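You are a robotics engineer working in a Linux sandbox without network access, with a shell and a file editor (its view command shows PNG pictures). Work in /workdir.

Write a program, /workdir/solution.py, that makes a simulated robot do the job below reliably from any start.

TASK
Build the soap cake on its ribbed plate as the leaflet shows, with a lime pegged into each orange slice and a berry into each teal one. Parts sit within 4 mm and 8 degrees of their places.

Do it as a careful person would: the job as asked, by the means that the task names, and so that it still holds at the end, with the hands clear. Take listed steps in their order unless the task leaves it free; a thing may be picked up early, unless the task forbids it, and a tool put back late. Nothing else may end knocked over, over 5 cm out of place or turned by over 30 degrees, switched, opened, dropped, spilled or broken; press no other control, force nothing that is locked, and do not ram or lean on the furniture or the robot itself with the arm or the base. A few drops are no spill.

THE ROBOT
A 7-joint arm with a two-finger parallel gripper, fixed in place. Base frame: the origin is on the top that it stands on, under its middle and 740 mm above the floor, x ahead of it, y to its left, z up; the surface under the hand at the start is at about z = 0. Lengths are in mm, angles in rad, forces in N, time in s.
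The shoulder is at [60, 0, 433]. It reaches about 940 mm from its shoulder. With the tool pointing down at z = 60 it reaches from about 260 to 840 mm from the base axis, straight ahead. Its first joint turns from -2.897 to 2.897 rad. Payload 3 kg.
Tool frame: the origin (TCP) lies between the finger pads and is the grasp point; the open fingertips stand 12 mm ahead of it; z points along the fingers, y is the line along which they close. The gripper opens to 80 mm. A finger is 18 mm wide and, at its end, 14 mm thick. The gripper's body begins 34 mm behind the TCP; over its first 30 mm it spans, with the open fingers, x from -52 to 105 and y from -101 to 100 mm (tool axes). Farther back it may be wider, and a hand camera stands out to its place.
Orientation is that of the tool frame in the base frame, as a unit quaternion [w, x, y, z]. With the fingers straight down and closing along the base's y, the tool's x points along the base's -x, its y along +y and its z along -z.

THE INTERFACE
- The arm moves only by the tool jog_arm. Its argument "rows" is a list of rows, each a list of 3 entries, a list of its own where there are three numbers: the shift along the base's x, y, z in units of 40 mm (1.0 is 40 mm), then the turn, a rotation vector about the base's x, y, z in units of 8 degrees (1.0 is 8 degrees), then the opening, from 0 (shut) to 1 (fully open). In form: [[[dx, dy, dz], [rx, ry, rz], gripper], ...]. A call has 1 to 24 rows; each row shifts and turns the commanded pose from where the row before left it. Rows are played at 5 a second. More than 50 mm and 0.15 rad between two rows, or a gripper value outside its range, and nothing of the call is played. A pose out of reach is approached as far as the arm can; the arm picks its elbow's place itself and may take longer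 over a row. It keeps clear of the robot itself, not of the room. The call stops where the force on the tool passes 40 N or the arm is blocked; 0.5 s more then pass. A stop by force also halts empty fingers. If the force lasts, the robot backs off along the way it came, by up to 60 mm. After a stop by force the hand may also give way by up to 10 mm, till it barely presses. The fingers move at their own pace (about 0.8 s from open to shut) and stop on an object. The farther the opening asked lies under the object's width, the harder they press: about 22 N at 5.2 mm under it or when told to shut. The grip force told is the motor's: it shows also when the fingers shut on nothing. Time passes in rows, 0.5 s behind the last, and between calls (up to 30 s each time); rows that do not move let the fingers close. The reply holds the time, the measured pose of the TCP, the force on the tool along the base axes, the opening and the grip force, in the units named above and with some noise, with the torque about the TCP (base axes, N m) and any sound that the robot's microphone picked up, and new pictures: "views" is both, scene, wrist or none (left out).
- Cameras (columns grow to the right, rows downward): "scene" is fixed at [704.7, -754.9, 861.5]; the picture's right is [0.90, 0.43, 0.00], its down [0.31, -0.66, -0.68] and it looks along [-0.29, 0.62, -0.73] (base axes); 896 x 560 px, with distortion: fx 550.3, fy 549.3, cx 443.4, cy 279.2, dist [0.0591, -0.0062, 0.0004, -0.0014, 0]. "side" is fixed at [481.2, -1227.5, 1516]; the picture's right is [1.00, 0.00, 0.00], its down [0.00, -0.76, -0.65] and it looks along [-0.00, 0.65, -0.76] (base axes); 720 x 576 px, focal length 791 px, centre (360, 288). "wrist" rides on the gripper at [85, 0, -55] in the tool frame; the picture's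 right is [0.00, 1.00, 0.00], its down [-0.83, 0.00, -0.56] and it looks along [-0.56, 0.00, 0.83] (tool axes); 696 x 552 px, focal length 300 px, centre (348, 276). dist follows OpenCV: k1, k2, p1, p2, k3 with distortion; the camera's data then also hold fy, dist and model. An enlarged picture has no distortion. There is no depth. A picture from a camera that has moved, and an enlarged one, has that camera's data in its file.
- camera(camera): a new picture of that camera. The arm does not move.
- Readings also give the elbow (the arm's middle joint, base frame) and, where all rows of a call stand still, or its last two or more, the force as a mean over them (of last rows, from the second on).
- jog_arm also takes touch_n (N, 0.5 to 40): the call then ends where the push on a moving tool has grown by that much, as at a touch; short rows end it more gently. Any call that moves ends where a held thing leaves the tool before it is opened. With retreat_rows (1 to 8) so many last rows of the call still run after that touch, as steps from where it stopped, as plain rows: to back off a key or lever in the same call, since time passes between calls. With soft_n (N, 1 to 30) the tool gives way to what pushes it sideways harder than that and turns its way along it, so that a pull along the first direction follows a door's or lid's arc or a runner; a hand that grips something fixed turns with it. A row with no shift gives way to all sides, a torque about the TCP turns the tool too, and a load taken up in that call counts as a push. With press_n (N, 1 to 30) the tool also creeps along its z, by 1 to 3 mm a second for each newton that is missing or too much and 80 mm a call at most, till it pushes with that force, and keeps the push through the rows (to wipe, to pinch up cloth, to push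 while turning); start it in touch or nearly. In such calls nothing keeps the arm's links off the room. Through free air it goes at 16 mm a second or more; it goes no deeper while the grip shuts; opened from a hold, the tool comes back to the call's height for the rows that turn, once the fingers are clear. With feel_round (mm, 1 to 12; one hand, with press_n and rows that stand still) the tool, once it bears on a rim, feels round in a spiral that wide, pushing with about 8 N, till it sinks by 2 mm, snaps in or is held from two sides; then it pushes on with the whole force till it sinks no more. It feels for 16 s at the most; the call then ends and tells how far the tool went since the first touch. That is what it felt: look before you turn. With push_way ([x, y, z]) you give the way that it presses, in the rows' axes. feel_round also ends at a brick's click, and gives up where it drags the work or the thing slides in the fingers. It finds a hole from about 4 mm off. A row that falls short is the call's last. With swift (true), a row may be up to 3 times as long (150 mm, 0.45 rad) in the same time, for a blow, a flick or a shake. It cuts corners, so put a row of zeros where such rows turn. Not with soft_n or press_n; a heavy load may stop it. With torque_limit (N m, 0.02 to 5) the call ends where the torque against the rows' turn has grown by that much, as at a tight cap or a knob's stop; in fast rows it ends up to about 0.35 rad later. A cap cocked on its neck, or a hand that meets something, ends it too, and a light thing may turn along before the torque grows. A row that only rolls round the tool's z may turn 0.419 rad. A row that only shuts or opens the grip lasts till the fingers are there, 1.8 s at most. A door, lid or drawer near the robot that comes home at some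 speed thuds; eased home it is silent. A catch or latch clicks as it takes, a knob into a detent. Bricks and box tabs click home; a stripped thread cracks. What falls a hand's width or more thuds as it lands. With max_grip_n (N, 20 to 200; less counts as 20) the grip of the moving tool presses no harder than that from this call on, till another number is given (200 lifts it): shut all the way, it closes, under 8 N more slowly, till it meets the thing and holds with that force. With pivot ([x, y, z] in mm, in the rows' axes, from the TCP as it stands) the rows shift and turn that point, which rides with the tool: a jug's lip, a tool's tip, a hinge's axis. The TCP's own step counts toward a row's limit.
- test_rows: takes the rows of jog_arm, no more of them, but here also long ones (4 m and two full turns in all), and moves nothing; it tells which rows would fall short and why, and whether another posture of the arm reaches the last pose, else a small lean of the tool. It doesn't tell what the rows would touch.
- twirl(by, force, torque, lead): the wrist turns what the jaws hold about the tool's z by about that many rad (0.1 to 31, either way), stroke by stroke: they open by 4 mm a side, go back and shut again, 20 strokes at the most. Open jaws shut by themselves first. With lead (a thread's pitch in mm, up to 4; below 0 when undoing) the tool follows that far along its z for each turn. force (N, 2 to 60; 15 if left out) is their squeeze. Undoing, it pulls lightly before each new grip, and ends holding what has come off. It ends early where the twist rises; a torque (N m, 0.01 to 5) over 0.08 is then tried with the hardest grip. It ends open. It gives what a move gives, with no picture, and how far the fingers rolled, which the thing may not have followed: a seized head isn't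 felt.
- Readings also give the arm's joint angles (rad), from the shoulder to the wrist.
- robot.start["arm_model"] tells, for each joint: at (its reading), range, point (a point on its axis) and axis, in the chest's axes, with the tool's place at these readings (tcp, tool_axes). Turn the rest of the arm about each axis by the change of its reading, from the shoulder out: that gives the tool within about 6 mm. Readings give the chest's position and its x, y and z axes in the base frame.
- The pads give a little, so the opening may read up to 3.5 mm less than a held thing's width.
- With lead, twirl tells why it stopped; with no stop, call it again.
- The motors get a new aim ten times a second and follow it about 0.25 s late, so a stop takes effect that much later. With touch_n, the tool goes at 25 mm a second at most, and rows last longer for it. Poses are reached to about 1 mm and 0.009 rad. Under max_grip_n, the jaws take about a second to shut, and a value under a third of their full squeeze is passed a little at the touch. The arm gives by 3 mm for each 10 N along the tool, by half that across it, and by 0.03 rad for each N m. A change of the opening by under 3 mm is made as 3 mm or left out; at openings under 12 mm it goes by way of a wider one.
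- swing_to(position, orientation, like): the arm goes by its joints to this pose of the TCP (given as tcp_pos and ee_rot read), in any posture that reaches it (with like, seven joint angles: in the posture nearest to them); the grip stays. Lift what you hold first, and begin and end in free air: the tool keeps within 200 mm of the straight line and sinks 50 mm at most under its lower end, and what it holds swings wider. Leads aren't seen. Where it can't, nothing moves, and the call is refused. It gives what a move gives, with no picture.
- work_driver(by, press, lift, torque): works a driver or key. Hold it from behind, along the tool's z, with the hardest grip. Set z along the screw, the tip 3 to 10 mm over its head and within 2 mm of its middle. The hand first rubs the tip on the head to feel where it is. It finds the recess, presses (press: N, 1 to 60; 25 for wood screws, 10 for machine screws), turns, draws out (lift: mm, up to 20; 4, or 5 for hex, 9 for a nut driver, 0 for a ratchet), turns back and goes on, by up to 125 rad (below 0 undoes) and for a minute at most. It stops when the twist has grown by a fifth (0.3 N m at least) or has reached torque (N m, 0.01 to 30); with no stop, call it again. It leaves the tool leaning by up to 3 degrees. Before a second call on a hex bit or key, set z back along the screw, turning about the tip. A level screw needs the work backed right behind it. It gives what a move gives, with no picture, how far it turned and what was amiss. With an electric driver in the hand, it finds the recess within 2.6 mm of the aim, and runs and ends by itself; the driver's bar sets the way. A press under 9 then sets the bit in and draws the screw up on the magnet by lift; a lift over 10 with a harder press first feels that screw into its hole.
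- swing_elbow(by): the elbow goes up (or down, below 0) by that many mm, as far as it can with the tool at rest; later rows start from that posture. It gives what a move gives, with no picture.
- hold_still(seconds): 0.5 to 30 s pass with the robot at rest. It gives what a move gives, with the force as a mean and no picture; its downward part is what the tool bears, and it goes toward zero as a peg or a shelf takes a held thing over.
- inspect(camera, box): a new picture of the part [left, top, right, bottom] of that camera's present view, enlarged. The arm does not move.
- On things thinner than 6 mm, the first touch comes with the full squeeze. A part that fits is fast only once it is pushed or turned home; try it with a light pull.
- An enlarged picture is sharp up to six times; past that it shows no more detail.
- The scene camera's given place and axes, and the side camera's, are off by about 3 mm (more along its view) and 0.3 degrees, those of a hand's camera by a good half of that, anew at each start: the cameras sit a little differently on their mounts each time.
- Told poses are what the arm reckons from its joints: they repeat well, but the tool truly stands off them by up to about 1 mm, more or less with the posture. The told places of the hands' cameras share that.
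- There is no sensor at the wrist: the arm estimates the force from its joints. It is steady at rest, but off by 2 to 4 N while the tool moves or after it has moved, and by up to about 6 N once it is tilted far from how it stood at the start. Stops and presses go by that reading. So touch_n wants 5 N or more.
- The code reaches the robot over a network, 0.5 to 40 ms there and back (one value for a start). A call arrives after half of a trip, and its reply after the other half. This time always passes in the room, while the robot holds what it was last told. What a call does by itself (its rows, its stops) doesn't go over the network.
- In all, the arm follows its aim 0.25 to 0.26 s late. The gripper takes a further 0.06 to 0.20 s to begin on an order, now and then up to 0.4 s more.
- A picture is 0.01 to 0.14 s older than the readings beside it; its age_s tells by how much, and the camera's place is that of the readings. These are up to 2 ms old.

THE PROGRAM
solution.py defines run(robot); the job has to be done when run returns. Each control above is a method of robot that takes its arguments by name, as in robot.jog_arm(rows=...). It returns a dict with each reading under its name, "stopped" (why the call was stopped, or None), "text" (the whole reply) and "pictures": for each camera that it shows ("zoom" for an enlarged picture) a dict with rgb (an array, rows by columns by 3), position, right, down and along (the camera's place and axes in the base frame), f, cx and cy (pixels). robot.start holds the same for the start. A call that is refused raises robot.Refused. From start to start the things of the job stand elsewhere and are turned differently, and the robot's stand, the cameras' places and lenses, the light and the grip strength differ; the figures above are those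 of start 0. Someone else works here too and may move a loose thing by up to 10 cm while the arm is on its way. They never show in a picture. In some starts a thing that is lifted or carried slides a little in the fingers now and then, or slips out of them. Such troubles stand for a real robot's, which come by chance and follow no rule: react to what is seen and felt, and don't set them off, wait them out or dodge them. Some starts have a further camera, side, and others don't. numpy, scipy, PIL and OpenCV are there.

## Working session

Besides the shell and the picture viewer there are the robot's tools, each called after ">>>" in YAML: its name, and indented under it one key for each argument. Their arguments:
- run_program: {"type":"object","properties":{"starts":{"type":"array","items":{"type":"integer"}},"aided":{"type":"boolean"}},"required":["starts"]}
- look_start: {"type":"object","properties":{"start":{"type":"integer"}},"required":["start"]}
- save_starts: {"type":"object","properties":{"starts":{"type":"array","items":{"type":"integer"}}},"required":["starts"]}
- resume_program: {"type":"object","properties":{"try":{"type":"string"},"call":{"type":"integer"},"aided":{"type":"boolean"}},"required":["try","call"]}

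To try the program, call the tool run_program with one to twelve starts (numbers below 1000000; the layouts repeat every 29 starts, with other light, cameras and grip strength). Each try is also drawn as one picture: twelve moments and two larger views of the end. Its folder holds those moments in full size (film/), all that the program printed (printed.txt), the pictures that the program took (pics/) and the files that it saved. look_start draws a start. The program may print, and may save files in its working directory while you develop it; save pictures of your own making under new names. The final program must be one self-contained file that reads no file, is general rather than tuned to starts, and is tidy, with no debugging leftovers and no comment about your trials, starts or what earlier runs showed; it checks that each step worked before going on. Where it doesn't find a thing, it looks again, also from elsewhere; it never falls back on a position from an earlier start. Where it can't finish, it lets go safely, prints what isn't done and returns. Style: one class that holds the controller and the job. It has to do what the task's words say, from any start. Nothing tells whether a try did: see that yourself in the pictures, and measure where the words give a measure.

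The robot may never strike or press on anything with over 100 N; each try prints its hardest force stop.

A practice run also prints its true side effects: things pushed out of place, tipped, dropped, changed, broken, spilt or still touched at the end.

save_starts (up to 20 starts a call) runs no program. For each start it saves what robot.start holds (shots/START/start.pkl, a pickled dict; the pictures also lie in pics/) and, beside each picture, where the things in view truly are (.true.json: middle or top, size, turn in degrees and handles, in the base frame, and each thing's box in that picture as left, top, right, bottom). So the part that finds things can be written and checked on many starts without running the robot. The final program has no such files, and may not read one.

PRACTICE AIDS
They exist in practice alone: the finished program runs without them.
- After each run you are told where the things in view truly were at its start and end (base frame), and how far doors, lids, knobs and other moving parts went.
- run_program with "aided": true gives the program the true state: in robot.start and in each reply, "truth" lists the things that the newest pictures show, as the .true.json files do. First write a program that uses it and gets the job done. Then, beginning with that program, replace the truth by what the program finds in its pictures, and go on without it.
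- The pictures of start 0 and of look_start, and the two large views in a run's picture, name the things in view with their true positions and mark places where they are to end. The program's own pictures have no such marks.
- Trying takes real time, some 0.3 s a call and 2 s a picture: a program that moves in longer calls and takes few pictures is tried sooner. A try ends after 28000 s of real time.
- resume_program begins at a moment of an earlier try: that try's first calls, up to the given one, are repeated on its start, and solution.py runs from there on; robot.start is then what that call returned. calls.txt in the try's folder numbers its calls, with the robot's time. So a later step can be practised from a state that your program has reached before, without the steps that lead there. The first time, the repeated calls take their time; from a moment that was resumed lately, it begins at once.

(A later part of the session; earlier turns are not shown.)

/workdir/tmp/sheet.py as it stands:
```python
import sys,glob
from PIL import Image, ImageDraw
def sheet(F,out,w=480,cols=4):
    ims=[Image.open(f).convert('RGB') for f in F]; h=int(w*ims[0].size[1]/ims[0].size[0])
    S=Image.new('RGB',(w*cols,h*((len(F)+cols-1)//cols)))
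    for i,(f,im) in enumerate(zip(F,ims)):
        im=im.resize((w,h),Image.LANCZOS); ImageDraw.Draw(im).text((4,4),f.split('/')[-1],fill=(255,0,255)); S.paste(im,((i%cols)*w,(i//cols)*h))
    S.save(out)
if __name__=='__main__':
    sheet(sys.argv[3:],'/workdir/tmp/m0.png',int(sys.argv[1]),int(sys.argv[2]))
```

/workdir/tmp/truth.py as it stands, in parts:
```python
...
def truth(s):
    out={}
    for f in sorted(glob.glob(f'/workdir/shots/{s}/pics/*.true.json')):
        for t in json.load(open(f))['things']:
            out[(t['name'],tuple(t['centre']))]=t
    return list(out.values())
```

View /workdir/tmp/m0.png

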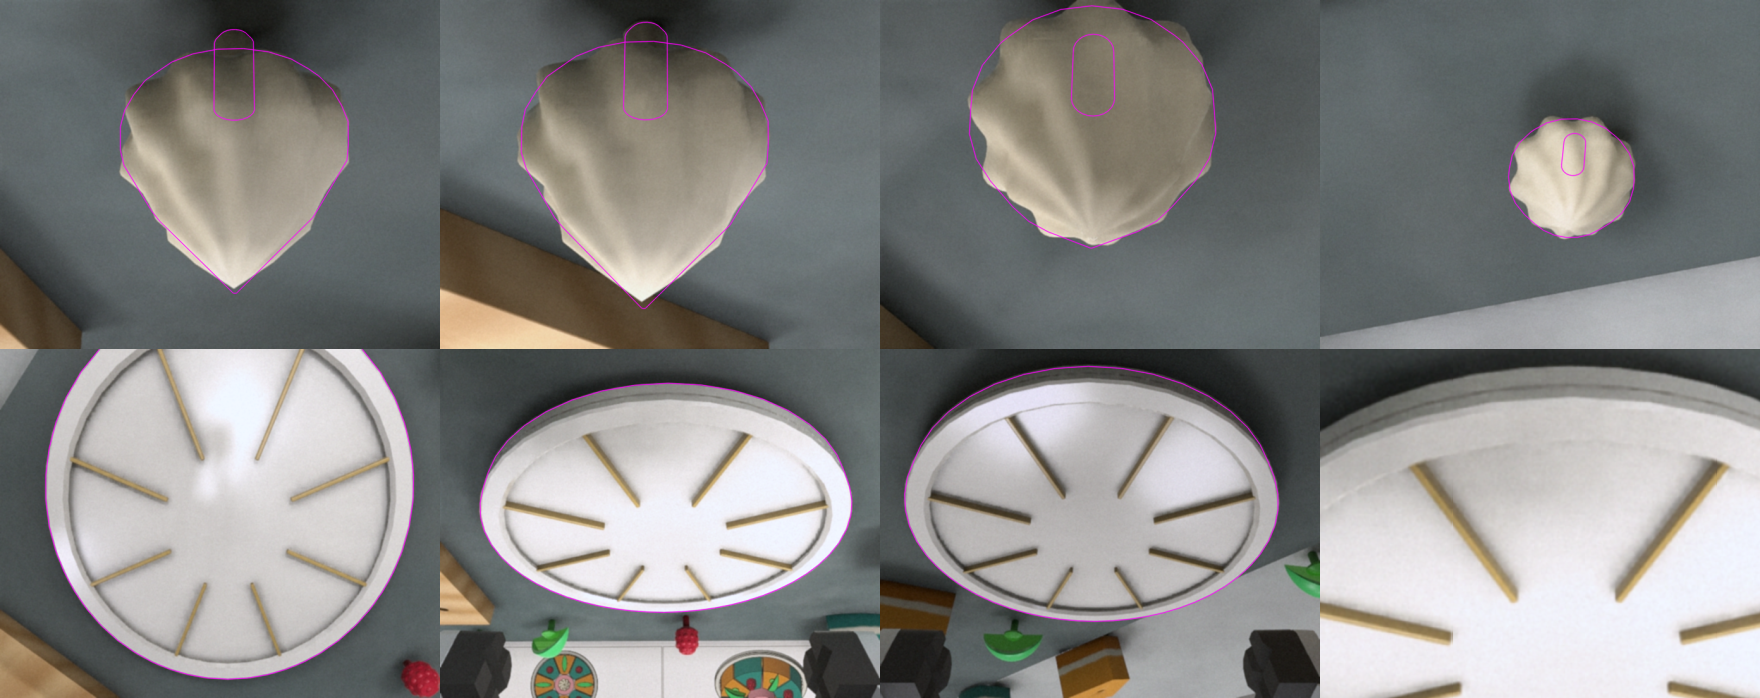

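```bash
cd /workdir && ls -la . tmp runs && cat tmp/kin.py tmp/mot.py tmp/geo.py tmp/truth.py
```

```text
.:
total 36
drwxr-xr-x  7 agent agent 4096 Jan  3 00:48 .
drwxr-xr-x 22 root  root  4096 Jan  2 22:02 ..
drwxr-xr-x  2 agent agent 4096 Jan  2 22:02 pics
drwxr-xr-x  7 agent agent 4096 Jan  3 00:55 runs
drwxr-xr-x 31 agent agent 4096 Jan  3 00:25 shots
-rw-r--r--  1 agent agent 1133 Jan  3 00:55 solution.py
drwxr-xr-x  3 agent agent 4096 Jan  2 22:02 start0
drwxr-xr-x  3 agent agent 4096 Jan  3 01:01 tmp

runs:
total 28
drwxr-xr-x 7 agent agent 4096 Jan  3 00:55 .
drwxr-xr-x 7 agent agent 4096 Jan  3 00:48 ..
drwxr-xr-x 4 agent agent 4096 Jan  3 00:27 003_start3
drwxr-xr-x 4 agent agent 4096 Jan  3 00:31 004_start3
drwxr-xr-x 4 agent agent 4096 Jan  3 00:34 005_start3
drwxr-xr-x 4 agent agent 4096 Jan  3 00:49 006_start3
drwxr-xr-x 4 agent agent 4096 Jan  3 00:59 007_start3

tmp:
total 5148
drwxr-xr-x 3 agent agent    4096 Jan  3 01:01 .
drwxr-xr-x 7 agent agent    4096 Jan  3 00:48 ..
drwxr-xr-x 2 agent agent    4096 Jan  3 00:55 __pycache__
-rw-r--r-- 1 agent agent    2931 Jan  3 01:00 cal.py
-rw-r--r-- 1 agent agent    1740 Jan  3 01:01 cal2.py
-rw-r--r-- 1 agent agent    1427 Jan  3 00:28 geo.py
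-rw-r--r-- 1 agent agent     176 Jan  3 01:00 he3.npy
-rw-r--r-- 1 agent agent    2061 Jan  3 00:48 kin.py
-rw-r--r-- 1 agent agent 1425774 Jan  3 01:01 m0.png
-rw-r--r-- 1 agent agent 1161377 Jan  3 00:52 m1.png
-rw-r--r-- 1 agent agent 2623406 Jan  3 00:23 m2.png
-rw-r--r-- 1 agent agent    2884 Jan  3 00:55 mot.py
-rw-r--r-- 1 agent agent    3932 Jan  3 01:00 shapefit.py
-rw-r--r-- 1 agent agent     538 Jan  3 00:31 sheet.py
-rw-r--r-- 1 agent agent     248 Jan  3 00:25 truth.py
-rw-r--r-- 1 agent agent    2545 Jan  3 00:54 vis.py
import numpy as np
SH=np.array([60.,0,433])
LIM=np.array([[-2.86234,2.86234],[-1.72788,1.72788],[-2.86234,2.86234],[0.10472,3.03687],[-2.86234,2.86234],[-0.57596,3.12414],[-3.64774,2.07694]])
def rz(a):
    a=np.asarray(a,float); c,s=np.cos(a),np.sin(a); R=np.zeros(a.shape+(3,3)); R[...,0,0]=c;R[...,1,1]=c;R[...,0,1]=-s;R[...,1,0]=s;R[...,2,2]=1; return R
def ry(a):
    a=np.asarray(a,float); c,s=np.cos(a),np.sin(a); R=np.zeros(a.shape+(3,3)); R[...,0,0]=c;R[...,2,2]=c;R[...,0,2]=s;R[...,2,0]=-s;R[...,1,1]=1; return R
def fk(q):
    q=np.asarray(q,float)
    R=rz(q[...,0])@ry(q[...,1])@rz(q[...,2]); e=SH+R@[82.5,0,316]
    R=R@ry(q[...,3]); w=e+R@[-82.5,0,384]
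    R=R@rz(q[...,4])@ry(q[...,5]); c=w+R@[-88,0,0]
    R=R@rz(q[...,6]); return c+R@[0,0,207],R,e,w
def ik(p,R,margin=0.03,n=240):
    q7=np.linspace(LIM[6,0]+margin,LIM[6,1]-margin,n)
    R6=R@rz(-q7); D=p-207*R[:,2]+88*R6[:,:,0]-SH
    a,b=np.hypot(82.5,316),np.hypot(82.5,384)
    c=((D**2).sum(1)-a*a-b*b)/(2*a*b); ok=np.abs(c)<1
    q7,R6,D,c=q7[ok],R6[ok],D[ok],c[ok]
    q4=np.arccos(c)+np.arctan2(82.5,316)+np.arctan2(82.5,384)
    dx=82.5*np.cos(q4)-316*np.sin(q4)-82.5; dz=82.5*np.sin(q4)+316*np.cos(q4)+384
    D6=np.einsum('nji,nj->ni',R6,D); s=-D6[:,1]/dx; ok=np.abs(s)<1
    out=[]
    q7,R6,D6,q4,dx,dz,s=[v[ok] for v in (q7,R6,D6,q4,dx,dz,s)]
    for q5 in (np.arcsin(s),np.copysign(np.pi,s)-np.arcsin(s)):
        q6=np.arctan2(dx*np.cos(q5),dz)-np.arctan2(D6[:,0],D6[:,2]); q6=(q6+1.8)%(2*np.pi)-1.8
        R3=R6@ry(-q6)@rz(-q5)@ry(-q4)
        for g in (1,-1):
            out.append(np.stack([np.arctan2(g*R3[:,1,2],g*R3[:,0,2]),g*np.arccos(np.clip(R3[:,2,2],-1,1)),np.arctan2(g*R3[:,2,1],-g*R3[:,2,0]),q4,q5,q6,q7],1))
    Q=np.concatenate(out)
    return Q[((Q>LIM[:,0]+margin)&(Q<LIM[:,1]-margin)).all(1)]
def best(p,R,margin=0.03):
    Q=ik(np.array(p,float),R,margin)
    if not len(Q): return None
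    e=fk(Q)[2]; m=np.minimum(Q-LIM[:,0],LIM[:,1]-Q)
    cost=-e[:,2]/100+0.3*Q[:,2]**2+0.1*Q[:,4]**2+(np.maximum(0,0.25-m)**2).sum(1)*20
    return Q[np.argmin(cost)]
import numpy as np, time
from scipy.spatial.transform import Rotation as Ro
def Rq(q): return Ro.from_quat([q[1],q[2],q[3],q[0]]).as_matrix()
def rv(v): return Ro.from_rotvec(v).as_matrix()
def lg(R): return Ro.from_matrix(R).as_rotvec()
DOWN=np.diag([-1.,1,-1])
def down(yaw): return rv([0,0,yaw])@DOWN
class M:
    def __init__(s,robot):
        s.r=robot; s.last=robot.start; s.g=1.0
    @property
    def p(s): return np.array(s.last['tcp_pos'])
    @property
    def R(s): return Rq(s.last['ee_rot'])
    def rows(s,p0,R0,p,R,g,step=40,rstep=0.13):
        d=p-p0; w=lg(R@R0.T); n=int(max(1,np.ceil(np.linalg.norm(d)/step),np.ceil(np.linalg.norm(w)/rstep)))
        return [[(d/n/40).tolist(),(w/n/np.radians(8)).tolist(),g]]*n
    def go(s,p,R,g=None,step=40,**kw):
        if g is not None: s.g=g
        rows=s.rows(s.p,s.R,np.array(p,float),R,s.g,step)
        for i in range(0,len(rows),24):
            s.last=s.r.jog_arm(rows=rows[i:i+24],**kw)
            if s.last['stopped']: print('STOP',s.last['stopped']); break
        return s.last
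    def zoom(s,P,half,cam=None):
        R=s.R; c=s.p+R@np.array([86.6,1.2,-54.2]); q=np.array([R@[0,1,0],R@[-.8282,0,-.5604],R@[-.5604,0,.8282]])@(np.array(P)-c)
        u,v=348+300*q[0]/q[2],276+300*q[1]/q[2]; h=max(46,300*half/q[2])
        box=[int(max(0,u-h*1.26)),int(max(0,v-h)),int(min(696,u+h*1.26)),int(min(552,v+h))]
        return s.r.inspect(camera='wrist',box=box)
    def swing(s,p,R,like=None):
        import kin
        q=Ro.from_matrix(R).as_quat()
        if like is None: like=kin.best(p,R)
        if like is None: print('no ik',p); return False
        try: s.last=s.r.swing_to(position=list(map(float,p)),orientation=[q[3],q[0],q[1],q[2]],like=[float(a) for a in like])
        except s.r.Refused as e: print('refused',np.round(p),e); return False
        if s.last['stopped']: print('STOP',s.last['stopped'])
        print('swing',np.round(p),np.round(s.p-p,1),np.round(np.array(s.last['joint angles'])-like,2),s.last['t'])
        return True
    def view(s,P,az,el,dist,half,below=0.0,full=False):
        """camera at azimuth az (deg, from the thing to the camera), elevation el; thing appears 'below' rad under the picture's middle"""
        az,el=np.radians([az,el]); c=np.array(P)+dist*np.array([np.cos(az)*np.cos(el),np.sin(az)*np.cos(el),np.sin(el)])
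        tilt=np.pi/2-el-0.595-below
        R=rv([0,0,az])@rv([0,tilt,0])@down(np.pi)
        p=c-R@np.array([86.6,1.2,-54.2])
        import kin
        if kin.best(p,R) is None: print('no ik',az,el); return
        if s.p[2]<200: s.go(s.p+[0,0,200-s.p[2]],s.R)
        if p[2]<200:
            if not s.swing([p[0],p[1],200],R): return
        if not s.swing(p,R): return
        p0=s.p; s.last=s.r.hold_still(seconds=.7); print('creep',np.round(s.p-p0,1))
        if full: s.r.camera(camera='wrist')
        s.zoom(P,half); s.log.append(s.tag)
import numpy as np, cv2, pickle, json
from PIL import Image
class Cam:
    def __init__(s,d):
        s.p=np.array(d['position'],float); s.R=np.array([d['right'],d['down'],d['along']],float).T
        u,_,v=np.linalg.svd(s.R); s.R=u@v
        s.K=np.array([[d['f'],0,d['cx']],[0,d.get('fy',d['f']),d['cy']],[0,0,1]]); s.d=np.array(d.get('dist',np.zeros(5)),float); s.rgb=d.get('rgb')
    def proj(s,P):
        P=np.asarray(P,float); q=(P.reshape(-1,3)-s.p)@s.R
        x,y=q[:,0]/q[:,2],q[:,1]/q[:,2]; k1,k2,p1,p2,k3=s.d; r=x*x+y*y; g=1+k1*r+k2*r*r+k3*r**3
        xd=x*g+2*p1*x*y+p2*(r+2*x*x); yd=y*g+p1*(r+2*y*y)+2*p2*x*y
        return np.stack([xd*s.K[0,0]+s.K[0,2],yd*s.K[1,1]+s.K[1,2]],1).reshape(P.shape[:-1]+(2,))
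    def ray(s,uv):
        n=cv2.undistortPoints(np.array(uv,float).reshape(-1,1,2),s.K,s.d).reshape(-1,2)
        r=np.c_[n,np.ones(len(n))]@s.R.T
        return r/np.linalg.norm(r,axis=1)[:,None]
    def hit(s,uv,z):
        r=s.ray(uv); return s.p+r*((z-s.p[2])/r[:,2:3])
def tri(cams,uvs):
    A=np.zeros((3,3));b=np.zeros(3)
    for c,u in zip(cams,uvs):
        r=c.ray(u)[0]; M=np.eye(3)-np.outer(r,r); A+=M; b+=M@c.p
    P=np.linalg.solve(A,b); return P,[np.linalg.norm(c.proj(P)-u) for c,u in zip(cams,uvs)]
def start(s): return pickle.load(open(f'/workdir/shots/{s}/start.pkl','rb'))
def load(f):
    d=json.load(open(f[:-4]+'.json')); d['rgb']=np.array(Image.open(f).convert('RGB')); return d
import json,glob,pickle
def truth(s):
    out={}
    for f in sorted(glob.glob(f'/workdir/shots/{s}/pics/*.true.json')):
        for t in json.load(open(f))['things']:
            out[(t['name'],tuple(t['centre']))]=t
    return list(out.values())
```

```bash
cd /workdir && cat tmp/vis.py tmp/shapefit.py tmp/cal2.py && cat solution.py
```

```text
import numpy as np, cv2
from types import SimpleNamespace as Record
from scipy.spatial.transform import Rotation
def turn(v): return cv2.Rodrigues(np.asarray(v,float))[0]
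COLOURS={'orange':(24,42,.57,1.1,.12),'teal':(158,186,.36,1.1,.07),'core':(325,372,.17,.46,.2),'lime':(88,148,.27,1.1,.1),'berry':(335,370,.47,1.1,.08),'cream':(15,65,.08,.34,.3),'wood':(24,44,.24,.57,.2)}
def white_balance(rgb):
    f=rgb.reshape(-1,3)[::7].astype(float); hi,lo=f.max(1),f.min(1)
    f=f[(hi-lo<.3*hi)&(hi>90)&(hi<250)]
    return np.median(f/f.mean(1,keepdims=True),0).astype(np.float32)
def make_view(pic,gains):
    R=np.array([pic['right'],pic['down'],pic['along']],float).T; u,_,v=np.linalg.svd(R)
    img=cv2.GaussianBlur(pic['rgb'].astype(np.float32)/(255*gains),(0,0),.7)
    return Record(p=np.array(pic['position'],float),R=u@v,f=pic['f'],c=np.array([pic['cx'],pic['cy']],float),img=img,hsv=cv2.cvtColor(img,cv2.COLOR_RGB2HSV),cache={})
def project(v,P):
    q=(np.asarray(P,float)-v.p)@v.R; return q[...,:2]/q[...,2:]*v.f+v.c
def mask(v,kind):
    h0,h1,s0,s1,v0=COLOURS[kind]; h,s,val=cv2.split(v.hsv)
    m=(((h-h0)%360<h1-h0)&(s>s0)&(s<s1)&(val>v0)).astype(np.uint8)
    return cv2.morphologyEx(cv2.morphologyEx(m,cv2.MORPH_OPEN,np.ones((3,3))),cv2.MORPH_CLOSE,np.ones((3,3)))
def sample(img,uv):
    uv=uv.astype(np.float32); return cv2.remap(img,uv[...,0],uv[...,1],cv2.INTER_LINEAR,borderMode=cv2.BORDER_REPLICATE)
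def outline(v,kind):
    m=mask(v,kind); X=[c[:,0] for c in cv2.findContours(m,cv2.RETR_EXTERNAL,cv2.CHAIN_APPROX_NONE)[0] if len(c)>12]
    X=np.concatenate(X); h,w=m.shape; X=X[(X>3).all(1)&(X[:,0]<w-4)&(X[:,1]<h-4)]
    b=cv2.GaussianBlur(m.astype(np.float32),(0,0),2.5)
    N=-np.stack([cv2.Sobel(b,-1,1,0),cv2.Sobel(b,-1,0,1)],-1)[X[:,1],X[:,0]]; N/=np.linalg.norm(N,axis=1,keepdims=True)+1e-9
    t=np.arange(-4,5.1,.5); prof=sample(v.img,X[:,None]+t[:,None]*N[:,None])
    a,b=prof[:,:3].mean(1),prof[:,-3:].mean(1); d=a-b
    s=np.clip(np.einsum('ntc,nc->nt',prof-b[:,None],d)/((d*d).sum(1)[:,None]+1e-6),0,1)
    return X+N*(t[0]-.25+.5*s.sum(1))[:,None],N
def dist(v,pieces,R,p,X):
    D=[]
    for V in pieces:
        uv=project(v,V@R.T+p); H=uv[cv2.convexHull(uv.astype(np.float32),returnPoints=False)[:,0]]
        E=np.roll(H,-1,0)-H; N=E[:,::-1]*[1,-1]/(np.linalg.norm(E,axis=1)[:,None]+1e-9)
        D.append((X@N.T-(N*H).sum(1)).max(1))
    return np.min(D,0)
def lathe(profile,n=24):
    a=np.arange(n)*2*np.pi/n
    return np.concatenate([np.c_[r*np.cos(a),r*np.sin(a),np.full(n,z)] for r,z in profile])
import sys,glob; sys.path.insert(0,'/workdir/tmp')
from vis import *; from geo import load,start,Image
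from scipy.optimize import least_squares
import copy
np.set_printoptions(precision=2,suppress=True,linewidth=200)
def slice_m(s):
    xi,yi,xo,yo,xm=s[:5]; h=40
    Rr=((xm-xo)**2+yo**2)/(2*(xm-xo)); a=np.linspace(-1,1,9)*np.arcsin(yo/Rr)
    P=np.r_[[[xi,-yi],[xi,yi]],np.c_[xm-Rr+Rr*np.cos(a),Rr*np.sin(a)]]
    return [np.r_[np.c_[P,np.zeros(len(P))],np.c_[P,np.full(len(P),h)]]]
def lime_m(s):
    L,z0,h,w,w0,rc,zc0,zc1,rp,pw=s
    a=np.linspace(0,np.pi,25); V=[]
    for k in(-1,0,1): V.append(np.c_[k*(w0+(w-w0)*np.sin(a)**pw),L*np.cos(a),z0+(h+(.3 if k==0 else 0))*np.sin(a)])
    return [np.concatenate(V),lathe([(rc,zc0),(rc,zc1),(2,z0+2)]),lathe([(rp-1,0),(rp,1.5),(rp,zc0+1)])]
def berry_m(s):
    return [lathe(list(zip(s[:6],[s[6],15,19.5,24,28.5,s[7]]))),lathe([(s[8]-1,0),(s[8],1.5),(s[8],13)])]
def fit(files,kind,model,s0,p0,yaw0,gains,prior,he0=np.zeros(6),fit_he=False,tilt=False,out=None,z_sig=.3):
    V=[make_view(load(f),gains) for f in files]; O=[]
    for v in V:
        X,N=outline(v,kind); k=np.abs(dist(v,model(s0),turn([0,0,yaw0]),np.array(p0,float),X))*np.linalg.norm(v.p-p0)/v.f<5.5; X=X[k]
        if kind=="teal": H=cv2.convexHull(X.astype(np.float32)); X=X[[cv2.pointPolygonTest(H,tuple(map(float,a)),True)<3 for a in X]]
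        O.append(X[::3])
    n=len(s0)
    def cams(x):
        he=x[n+6:n+12]; W=[]
        for i,v in enumerate(V):
            w=copy.copy(v); w.p=v.p+v.R@(he[:3]+np.r_[x[n+12+2*i:n+14+2*i],0]); w.R=v.R@turn(he[3:]/100); W.append(w)
        return W
    def pose(x): return turn([x[n+4],x[n+5],0])@turn([0,0,x[n+3]]),x[n:n+3]
    def res(x,rob=True):
        P=model(x[:n]); R,p=pose(x)
        r=np.concatenate([dist(w,P,R,p,X)*np.linalg.norm(w.p-p)/w.f for w,X in zip(cams(x),O)])
        if not rob: return r
        r=np.sign(r)*sc*np.sqrt(np.log1p((r/sc)**2))
        return np.r_[r,(x[:n]-s0)/prior*.3,(x[n+6:n+12]-he0)*(np.array([.2,.2,.2,1.5,1.5,1.5]) if fit_he else 100),x[n+12:]*1.,(x[n+2]-p0[2])/z_sig,x[n+4:n+6]*(1 if tilt else 1000)]
    x=np.r_[s0,p0,yaw0,0,0,he0,np.zeros(2*len(V))]
    for sc in (1.5,.5,.2): x=least_squares(res,x,max_nfev=25,x_scale='jac').x
    r=res(x,False); print(kind,'shape',x[:n],'pose',x[n:n+6],'he',x[n+6:n+12],'nuis',x[n+12:],'med',np.median(abs(r)).round(3))
    if out is not None:
        for w,X in zip(cams(x),O):
            im=(np.clip(w.img,0,1)*255).astype(np.uint8); R,p=pose(x)
            for P in model(x[:n]): cv2.polylines(im,[(cv2.convexHull(project(w,P@R.T+p).astype(np.float32))*16).astype(np.int32)],True,(255,0,255),1,cv2.LINE_AA,4)
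            out.append(im)
    return x,cams(x)
if __name__=='__main__':
    g=white_balance(start(3)['pictures']['wrist']['rgb']); F=sorted(glob.glob('/workdir/runs/004_start3/pics/*zoom.png')); out=[]
    x,W=fit(F[9:14],'teal',slice_m,np.array([-26.5,9.5,20,30,26.5]),[667,246,9],np.radians(135),g,np.array([.01,3,3,3,3]),fit_he=True,out=out); he=x[11:17]
    for w in W:
        d=((w.hsv[...,2]<.3)).astype(np.uint8); n,l,st,ce=cv2.connectedComponentsWithStats(d); c=project(w,[667,246,49]); i=np.argmin(np.linalg.norm(ce-c,axis=1))
        ys,xs=np.nonzero(l==i); r=np.c_[(np.c_[xs,ys]-w.c)/w.f,np.ones(len(xs))]@w.R.T; P=w.p+r*((x[7]+40-w.p[2])/r[:,2:]); Q=(P-x[5:8])@turn([0,0,x[8]]); print('hole',(Q.max(0)+Q.min(0))/2,Q.max(0)-Q.min(0))
    fit(F[0:5],'lime',lime_m,np.array([23.5,17,15.5,7,.4,7,11,12,3,1]),[318,139,0],np.radians(81),g,2,he,out=out)
    fit(F[5:9],'berry',berry_m,np.array([5,8,9.3,9,7.5,5,11,32,2.8]),[587,-7,9],0,g,2,he,out=out)
    x,W=fit(F[14:15],'core',lambda s:[lathe([(s[0],0),(s[0],s[1])],48)],np.array([25,60.]),[765,236,9],0,g,5,he,out=out)
    Image.fromarray(np.vstack([np.hstack([cv2.resize(o,(440,349),interpolation=cv2.INTER_AREA) for o in [out[i] for i in I]]) for I in ([0,1,5,6],[8,10,11,14])])).save('/workdir/tmp/m0.png')
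import sys,glob; sys.path.insert(0,'/workdir/tmp')
from shapefit import *
import vis
vis.COLOURS['cream']=(15,75,.07,.34,.13); vis.COLOURS['plate']=(0,360,-1,.12,.5); vis.COLOURS['rib']=(20,55,.25,1,.1)
g=white_balance(start(3)['pictures']['wrist']['rgb']); F=sorted(glob.glob('/workdir/runs/007_start3/pics/*zoom.png'))
def hit(w,uv,z):
    r=np.c_[(uv-w.c)/w.f,np.ones(len(uv))]@w.R.T; return w.p+r*((z-w.p[2])/r[:,2:])
out=[]; he=np.array([1.2,2.6,-3.9,.3,-.38,.54])
Z=[12,14,17,21,25,29,33]
F4=sorted(glob.glob('/workdir/runs/004_start3/pics/*zoom.png'))
fit(F[23:27]+F4[19:21],'cream',lambda s:[lathe(list(zip(s[:7],Z))+[(.3,s[7])]),lathe([(s[8]-.7,0),(s[8],1),(s[8],13)])],np.array([14,15,15.5,14.5,12.5,9.5,6,41,2.6]),[222,-186,9],0,g,np.r_[np.full(8,4),.2],he,out=out)
x,W=fit(F[5:10],'plate',lambda s:[lathe([(s[0],s[1]),(s[0],s[2])],48)],np.array([92,2,12.]),[461,87,9],0,g,4,he,out=out)
top=[]
for z in (15,17,19):
  A=[]
  for w in W:
    ys,xs=np.nonzero(mask(w,'rib')); P=hit(w,np.c_[xs,ys],z)[:,:2]-x[3:5]; r=np.hypot(*P.T); P=P[r<86]; r=r[r<86]; a=np.arctan2(P[:,1],P[:,0]); a0=np.angle(np.exp(8j*a).sum())/8
    k=np.round((a-a0)/(np.pi/4)); n=np.c_[-np.sin(a0+k*np.pi/4),np.cos(a0+k*np.pi/4)]
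    s=np.linalg.lstsq(np.c_[n,r],(P*n).sum(1),rcond=None)[0]; A.append([s[0],s[1],np.degrees(a0+s[2]),np.percentile(r,.3),np.percentile(r,99.7),((P*n).sum(1)-np.c_[n,r]@s).std()])
  print(z,np.array(A).T)
w=W[3]; a=np.arange(-100,100,.4); X,Y=np.meshgrid(a,a)
im=(np.clip(w.img,0,1)*255).astype(np.uint8)
out.append(im[40:330,150:520].copy())
Image.fromarray(np.vstack([np.hstack([cv2.resize(o,(440,349),interpolation=cv2.INTER_AREA) for o in [out[i] for i in I]]) for I in ([0,1,2,4],[7,9,10,11])])).save('/workdir/tmp/m0.png')
import sys,os,time,json
sys.path.insert(0,'/workdir/tmp')
def run(robot):
    from mot import M,np,down,lg,rv,Ro
    m=M(robot); m.log=[]
    m.tag='board'
    for az,el,d,b in [(180,85,300,-.3),(90,80,350,-.3),(-90,80,350,0),(45,60,300,0),(135,50,330,0),(-135,60,380,.2),(90,60,250,0),(-90,60,250,-.2)]: m.view([327,-85,24],az,el,d,105,b)
    m.tag='plate'
    for az,el,d,b in [(180,85,220,-.3),(90,80,220,-.3),(-90,80,220,-.3),(135,35,220,0),(-90,40,220,0)]: m.view([461,87,15],az,el,d,95,b)
    m.tag='slice'
    for az,el,d,b in [(180,55,150,0),(90,55,150,0),(-90,70,180,0),(135,80,180,-.2),(-160,40,200,0)]: m.view([667,246,29],az,el,d,42,b)
    m.tag='lime'
    for az,el,d,b in [(81,25,150,-.1),(126,25,150,-.1),(171-360,60,130,0),(36,45,130,0),(-9,60,130,-.2)]: m.view([318,139,17],az,el,d,28,b)
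    m.tag='berry'
    for az,el,d,b in [(180,35,150,0),(135,30,160,0),(-150,40,140,0)]: m.view([587,-7,26],az,el,d,22,b)
    m.tag='cream'
    for az,el,d,b in [(-60,30,170,0),(-90,30,150,0),(-80,50,140,0),(-40,40,170,0)]: m.view([222,-183,26],az,el,d,24,b)
    m.go(m.p+[0,0,100],m.R)
    json.dump(m.log,open('log.json','w'))
```

View /workdir/start0/pics/000_scene.png

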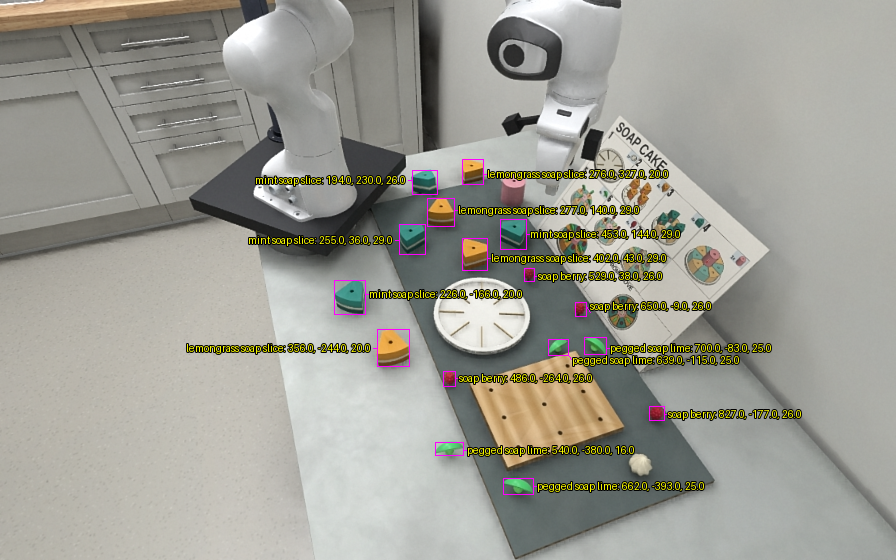

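View /workdir/tmp/m0.png

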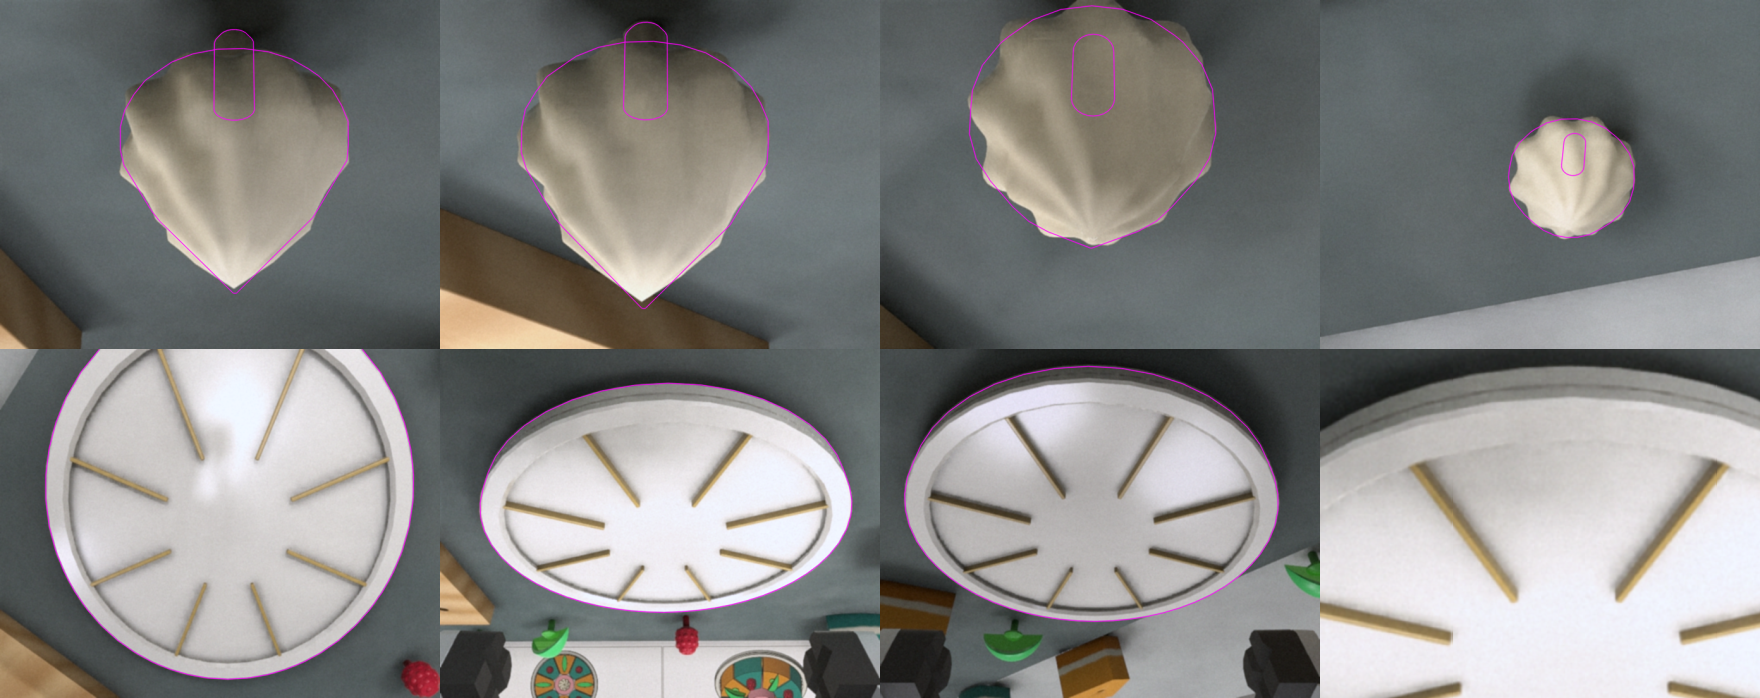

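```bash
cd /workdir && ls shots/3/pics runs/006_start3/pics runs/004_start3/pics | head -150 | tr '\n' ' '; python3 -c "
import sys; sys.path.insert(0,'tmp')
from truth import *
for t in truth(3): print(t)
"
```

```text
runs/004_start3/pics: 000_scene.json 000_scene.png 000_side.json 000_side.png 000_wrist.json 000_wrist.png 005_zoom.json 005_zoom.png 007_zoom.json 007_zoom.png 009_zoom.json 009_zoom.png 012_zoom.json 012_zoom.png 014_zoom.json 014_zoom.png 019_zoom.json 019_zoom.png 021_zoom.json 021_zoom.png 024_zoom.json 024_zoom.png 026_zoom.json 026_zoom.png 031_zoom.json 031_zoom.png 033_zoom.json 033_zoom.png 036_zoom.json 036_zoom.png 038_zoom.json 038_zoom.png 040_zoom.json 040_zoom.png 045_zoom.json 045_zoom.png 048_zoom.json 048_zoom.png 052_zoom.json 052_zoom.png 055_zoom.json 055_zoom.png 057_zoom.json 057_zoom.png 062_zoom.json 062_zoom.png 066_zoom.json 066_zoom.png 068_wrist.json 068_wrist.png  runs/006_start3/pics: 000_scene.json 000_scene.png 000_side.json 000_side.png 000_wrist.json 000_wrist.png 003_zoom.json 003_zoom.png 004_zoom.json 004_zoom.png 006_zoom.json 006_zoom.png 007_zoom.json 007_zoom.png 010_zoom.json 010_zoom.png 011_zoom.json 011_zoom.png 014_zoom.json 014_zoom.png 015_zoom.json 015_zoom.png 018_wrist.json 018_wrist.png 020_wrist.json 020_wrist.png 022_wrist.json 022_wrist.png 025_wrist.json 025_wrist.png 027_wrist.json 027_wrist.png 030_wrist.json 030_wrist.png 032_wrist.json 032_wrist.png  shots/3/pics: 000_scene.json 000_scene.png 000_scene.true.json 000_side.json 000_side.png 000_side.true.json 000_wrist.json 000_wrist.png 000_wrist.true.json {'name': 'lemongrass soap slice', 'centre': [464.0, 287.0, 24.0], 'size': [53.0, 60.0, 40.0], 'yaw': 52.0, 'tilt': 15, 'foot_top_z': [-5.0, 53.0], 'box': [466, 125, 532, 180]}
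{'name': 'pegged soap lime', 'centre': [531.0, 220.0, 25.0], 'size': [14.0, 47.0, 33.0], 'yaw': 87.0, 'tilt': 0, 'foot_top_z': [9.0, 42.0], 'box': [424, 184, 438, 217]}
{'name': 'mint soap slice', 'centre': [594.0, 410.0, 25.0], 'size': [53.0, 60.0, 40.0], 'yaw': -39.0, 'tilt': 13, 'foot_top_z': [-1.0, 51.0], 'box': [522, 222, 581, 269]}
{'name': 'soap berry', 'centre': [237.0, 117.0, 9.0], 'size': [19.0, 19.0, 33.0], 'yaw': -137.0, 'tilt': 90, 'foot_top_z': [-4.0, 23.0]}
{'name': 'lemongrass soap slice', 'centre': [877.0, 203.0, 29.0], 'size': [53.0, 60.0, 40.0], 'yaw': 20.0, 'tilt': 0, 'foot_top_z': [9.0, 49.0], 'box': [382, 353, 413, 388]}
{'name': 'pegged soap lime', 'centre': [318.0, 139.0, 16.0], 'size': [14.0, 47.0, 33.0], 'yaw': 81.0, 'tilt': 0, 'foot_top_z': [0.0, 33.0], 'box': [372, 0, 384, 20]}
{'name': 'mint soap slice', 'centre': [695.0, 433.0, 29.0], 'size': [53.0, 60.0, 40.0], 'yaw': 164.0, 'tilt': 0, 'foot_top_z': [9.0, 49.0], 'box': [523, 278, 575, 319]}
{'name': 'soap berry', 'centre': [366.0, -48.0, 30.0], 'size': [19.0, 19.0, 33.0], 'yaw': -135.0, 'tilt': 0, 'foot_top_z': [13.0, 46.0], 'box': [182, 35, 207, 60]}
{'name': 'lemongrass soap slice', 'centre': [789.0, 369.0, 27.0], 'size': [53.0, 60.0, 40.0], 'yaw': 13.0, 'tilt': 14, 'foot_top_z': [-2.0, 56.0], 'box': [468, 320, 509, 355]}
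{'name': 'pegged soap lime', 'centre': [474.0, -168.0, 25.0], 'size': [14.0, 47.0, 33.0], 'yaw': 173.0, 'tilt': 0, 'foot_top_z': [9.0, 42.0], 'box': [106, 150, 148, 165]}
{'name': 'mint soap slice', 'centre': [710.0, 85.0, 29.0], 'size': [53.0, 60.0, 40.0], 'yaw': 133.0, 'tilt': 0, 'foot_top_z': [9.0, 49.0], 'box': [318, 281, 355, 324]}
{'name': 'soap berry', 'centre': [346.0, -267.0, 26.0], 'size': [19.0, 19.0, 33.0], 'yaw': -51.0, 'tilt': 0, 'foot_top_z': [9.0, 42.0]}
{'name': 'lemongrass soap slice', 'centre': [603.0, 182.0, 29.0], 'size': [53.0, 60.0, 40.0], 'yaw': 135.0, 'tilt': 0, 'foot_top_z': [9.0, 49.0], 'box': [379, 222, 424, 271]}
{'name': 'pegged soap lime', 'centre': [509.0, -98.0, 25.0], 'size': [14.0, 47.0, 33.0], 'yaw': -7.0, 'tilt': 0, 'foot_top_z': [9.0, 42.0], 'box': [172, 178, 210, 194]}
{'name': 'mint soap slice', 'centre': [667.0, 246.0, 29.0], 'size': [53.0, 60.0, 40.0], 'yaw': 135.0, 'tilt': 0, 'foot_top_z': [9.0, 49.0], 'box': [414, 259, 458, 305]}
{'name': 'soap berry', 'centre': [587.0, -7.0, 26.0], 'size': [19.0, 19.0, 33.0], 'yaw': 108.0, 'tilt': 0, 'foot_top_z': [9.0, 42.0], 'box': [260, 232, 275, 247]}
```

```bash
cd /workdir && sed -i 's/for z in (15,17,19):/for z in (22,24,26,28,30):/' tmp/cal2.py && python3 tmp/cal2.py; ls runs/003_start3/pics runs/005_start3/pics | grep png | tr '\n' ' '
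```

```text
cream shape [13.75 15.44 16.65 16.47 12.5  12.04  6.   42.64  3.01] pose [ 224.07 -190.6     9.01   -0.09    0.     -0.  ] he [ 1.2   2.6  -3.9   0.3  -0.38  0.54] nuis [-0.39 -0.01 -0.31 -0.32 -0.11 -0.37 -0.53 -0.43 -0.09  0.74 -0.1   0.78] med 0.375
plate shape [93.7  20.55 11.52] pose [465.1   87.56   9.01  -0.01   0.    -0.  ] he [ 1.2   2.6  -3.9   0.3  -0.38  0.54] nuis [-0.61 -0.03 -1.13  0.25 -0.2   0.28  0.19  0.88  0.53 -0.07] med 0.093
22 [[ 0.82  0.1  -0.12  5.91  0.07]
 [-0.03 -1.49  1.14 -6.09  6.31]
 [22.02 22.05 22.04 21.79 22.06]
 [35.01 34.68 34.9  27.62 29.78]
 [85.72 85.66 85.68 85.49 85.59]
 [ 0.59  0.62  0.58  1.55  1.31]]
24 [[ 0.61  0.06 -0.17  3.68 -0.  ]
 [-0.04 -1.14  0.77 -3.92  3.77]
 [22.02 22.05 22.04 21.78 22.06]
 [34.85 34.62 34.79 29.77 31.59]
 [85.2  85.25 85.23 85.56 85.59]
 [ 0.59  0.62  0.58  1.53  1.3 ]]
26 [[ 0.4   0.02 -0.21  1.47 -0.09]
 [-0.04 -0.78  0.41 -1.76  1.24]
 [22.02 22.05 22.04 21.78 22.05]
 [34.61 34.54 34.64 31.98 33.37]
 [84.39 84.4  84.38 85.   85.13]
 [ 0.58  0.61  0.57  1.5   1.29]]
28 [[ 0.19 -0.01 -0.25 -0.74 -0.18]
 [-0.04 -0.43  0.05  0.41 -1.32]
 [22.02 22.05 22.04 21.78 22.05]
 [34.36 34.33 34.33 33.   33.18]
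 [83.63 83.52 83.56 82.95 83.03]
 [ 0.57  0.6   0.57  1.48  1.27]]
30 [[-0.02 -0.05 -0.3  -2.96 -0.28]
 [-0.05 -0.08 -0.32  2.58 -3.87]
 [22.02 22.05 22.04 21.78 22.05]
 [34.08 34.04 33.91 30.07 30.73]
 [82.9  82.68 82.78 83.36 83.43]
 [ 0.57  0.6   0.56  1.45  1.25]]
000_scene.png 000_side.png 000_wrist.png 001_zoom.png 002_zoom.png 003_zoom.png 004_zoom.png 005_zoom.png 006_zoom.png 007_zoom.png 008_zoom.png 009_zoom.png 000_scene.png 000_side.png 000_wrist.png 
```

```bash
cd /workdir && python3 tmp/sheet.py 800 2 runs/003_start3/pics/001_zoom.png runs/003_start3/pics/002_zoom.png runs/003_start3/pics/003_zoom.png runs/006_start3/pics/020_wrist.png
```

```text
(no output)
```

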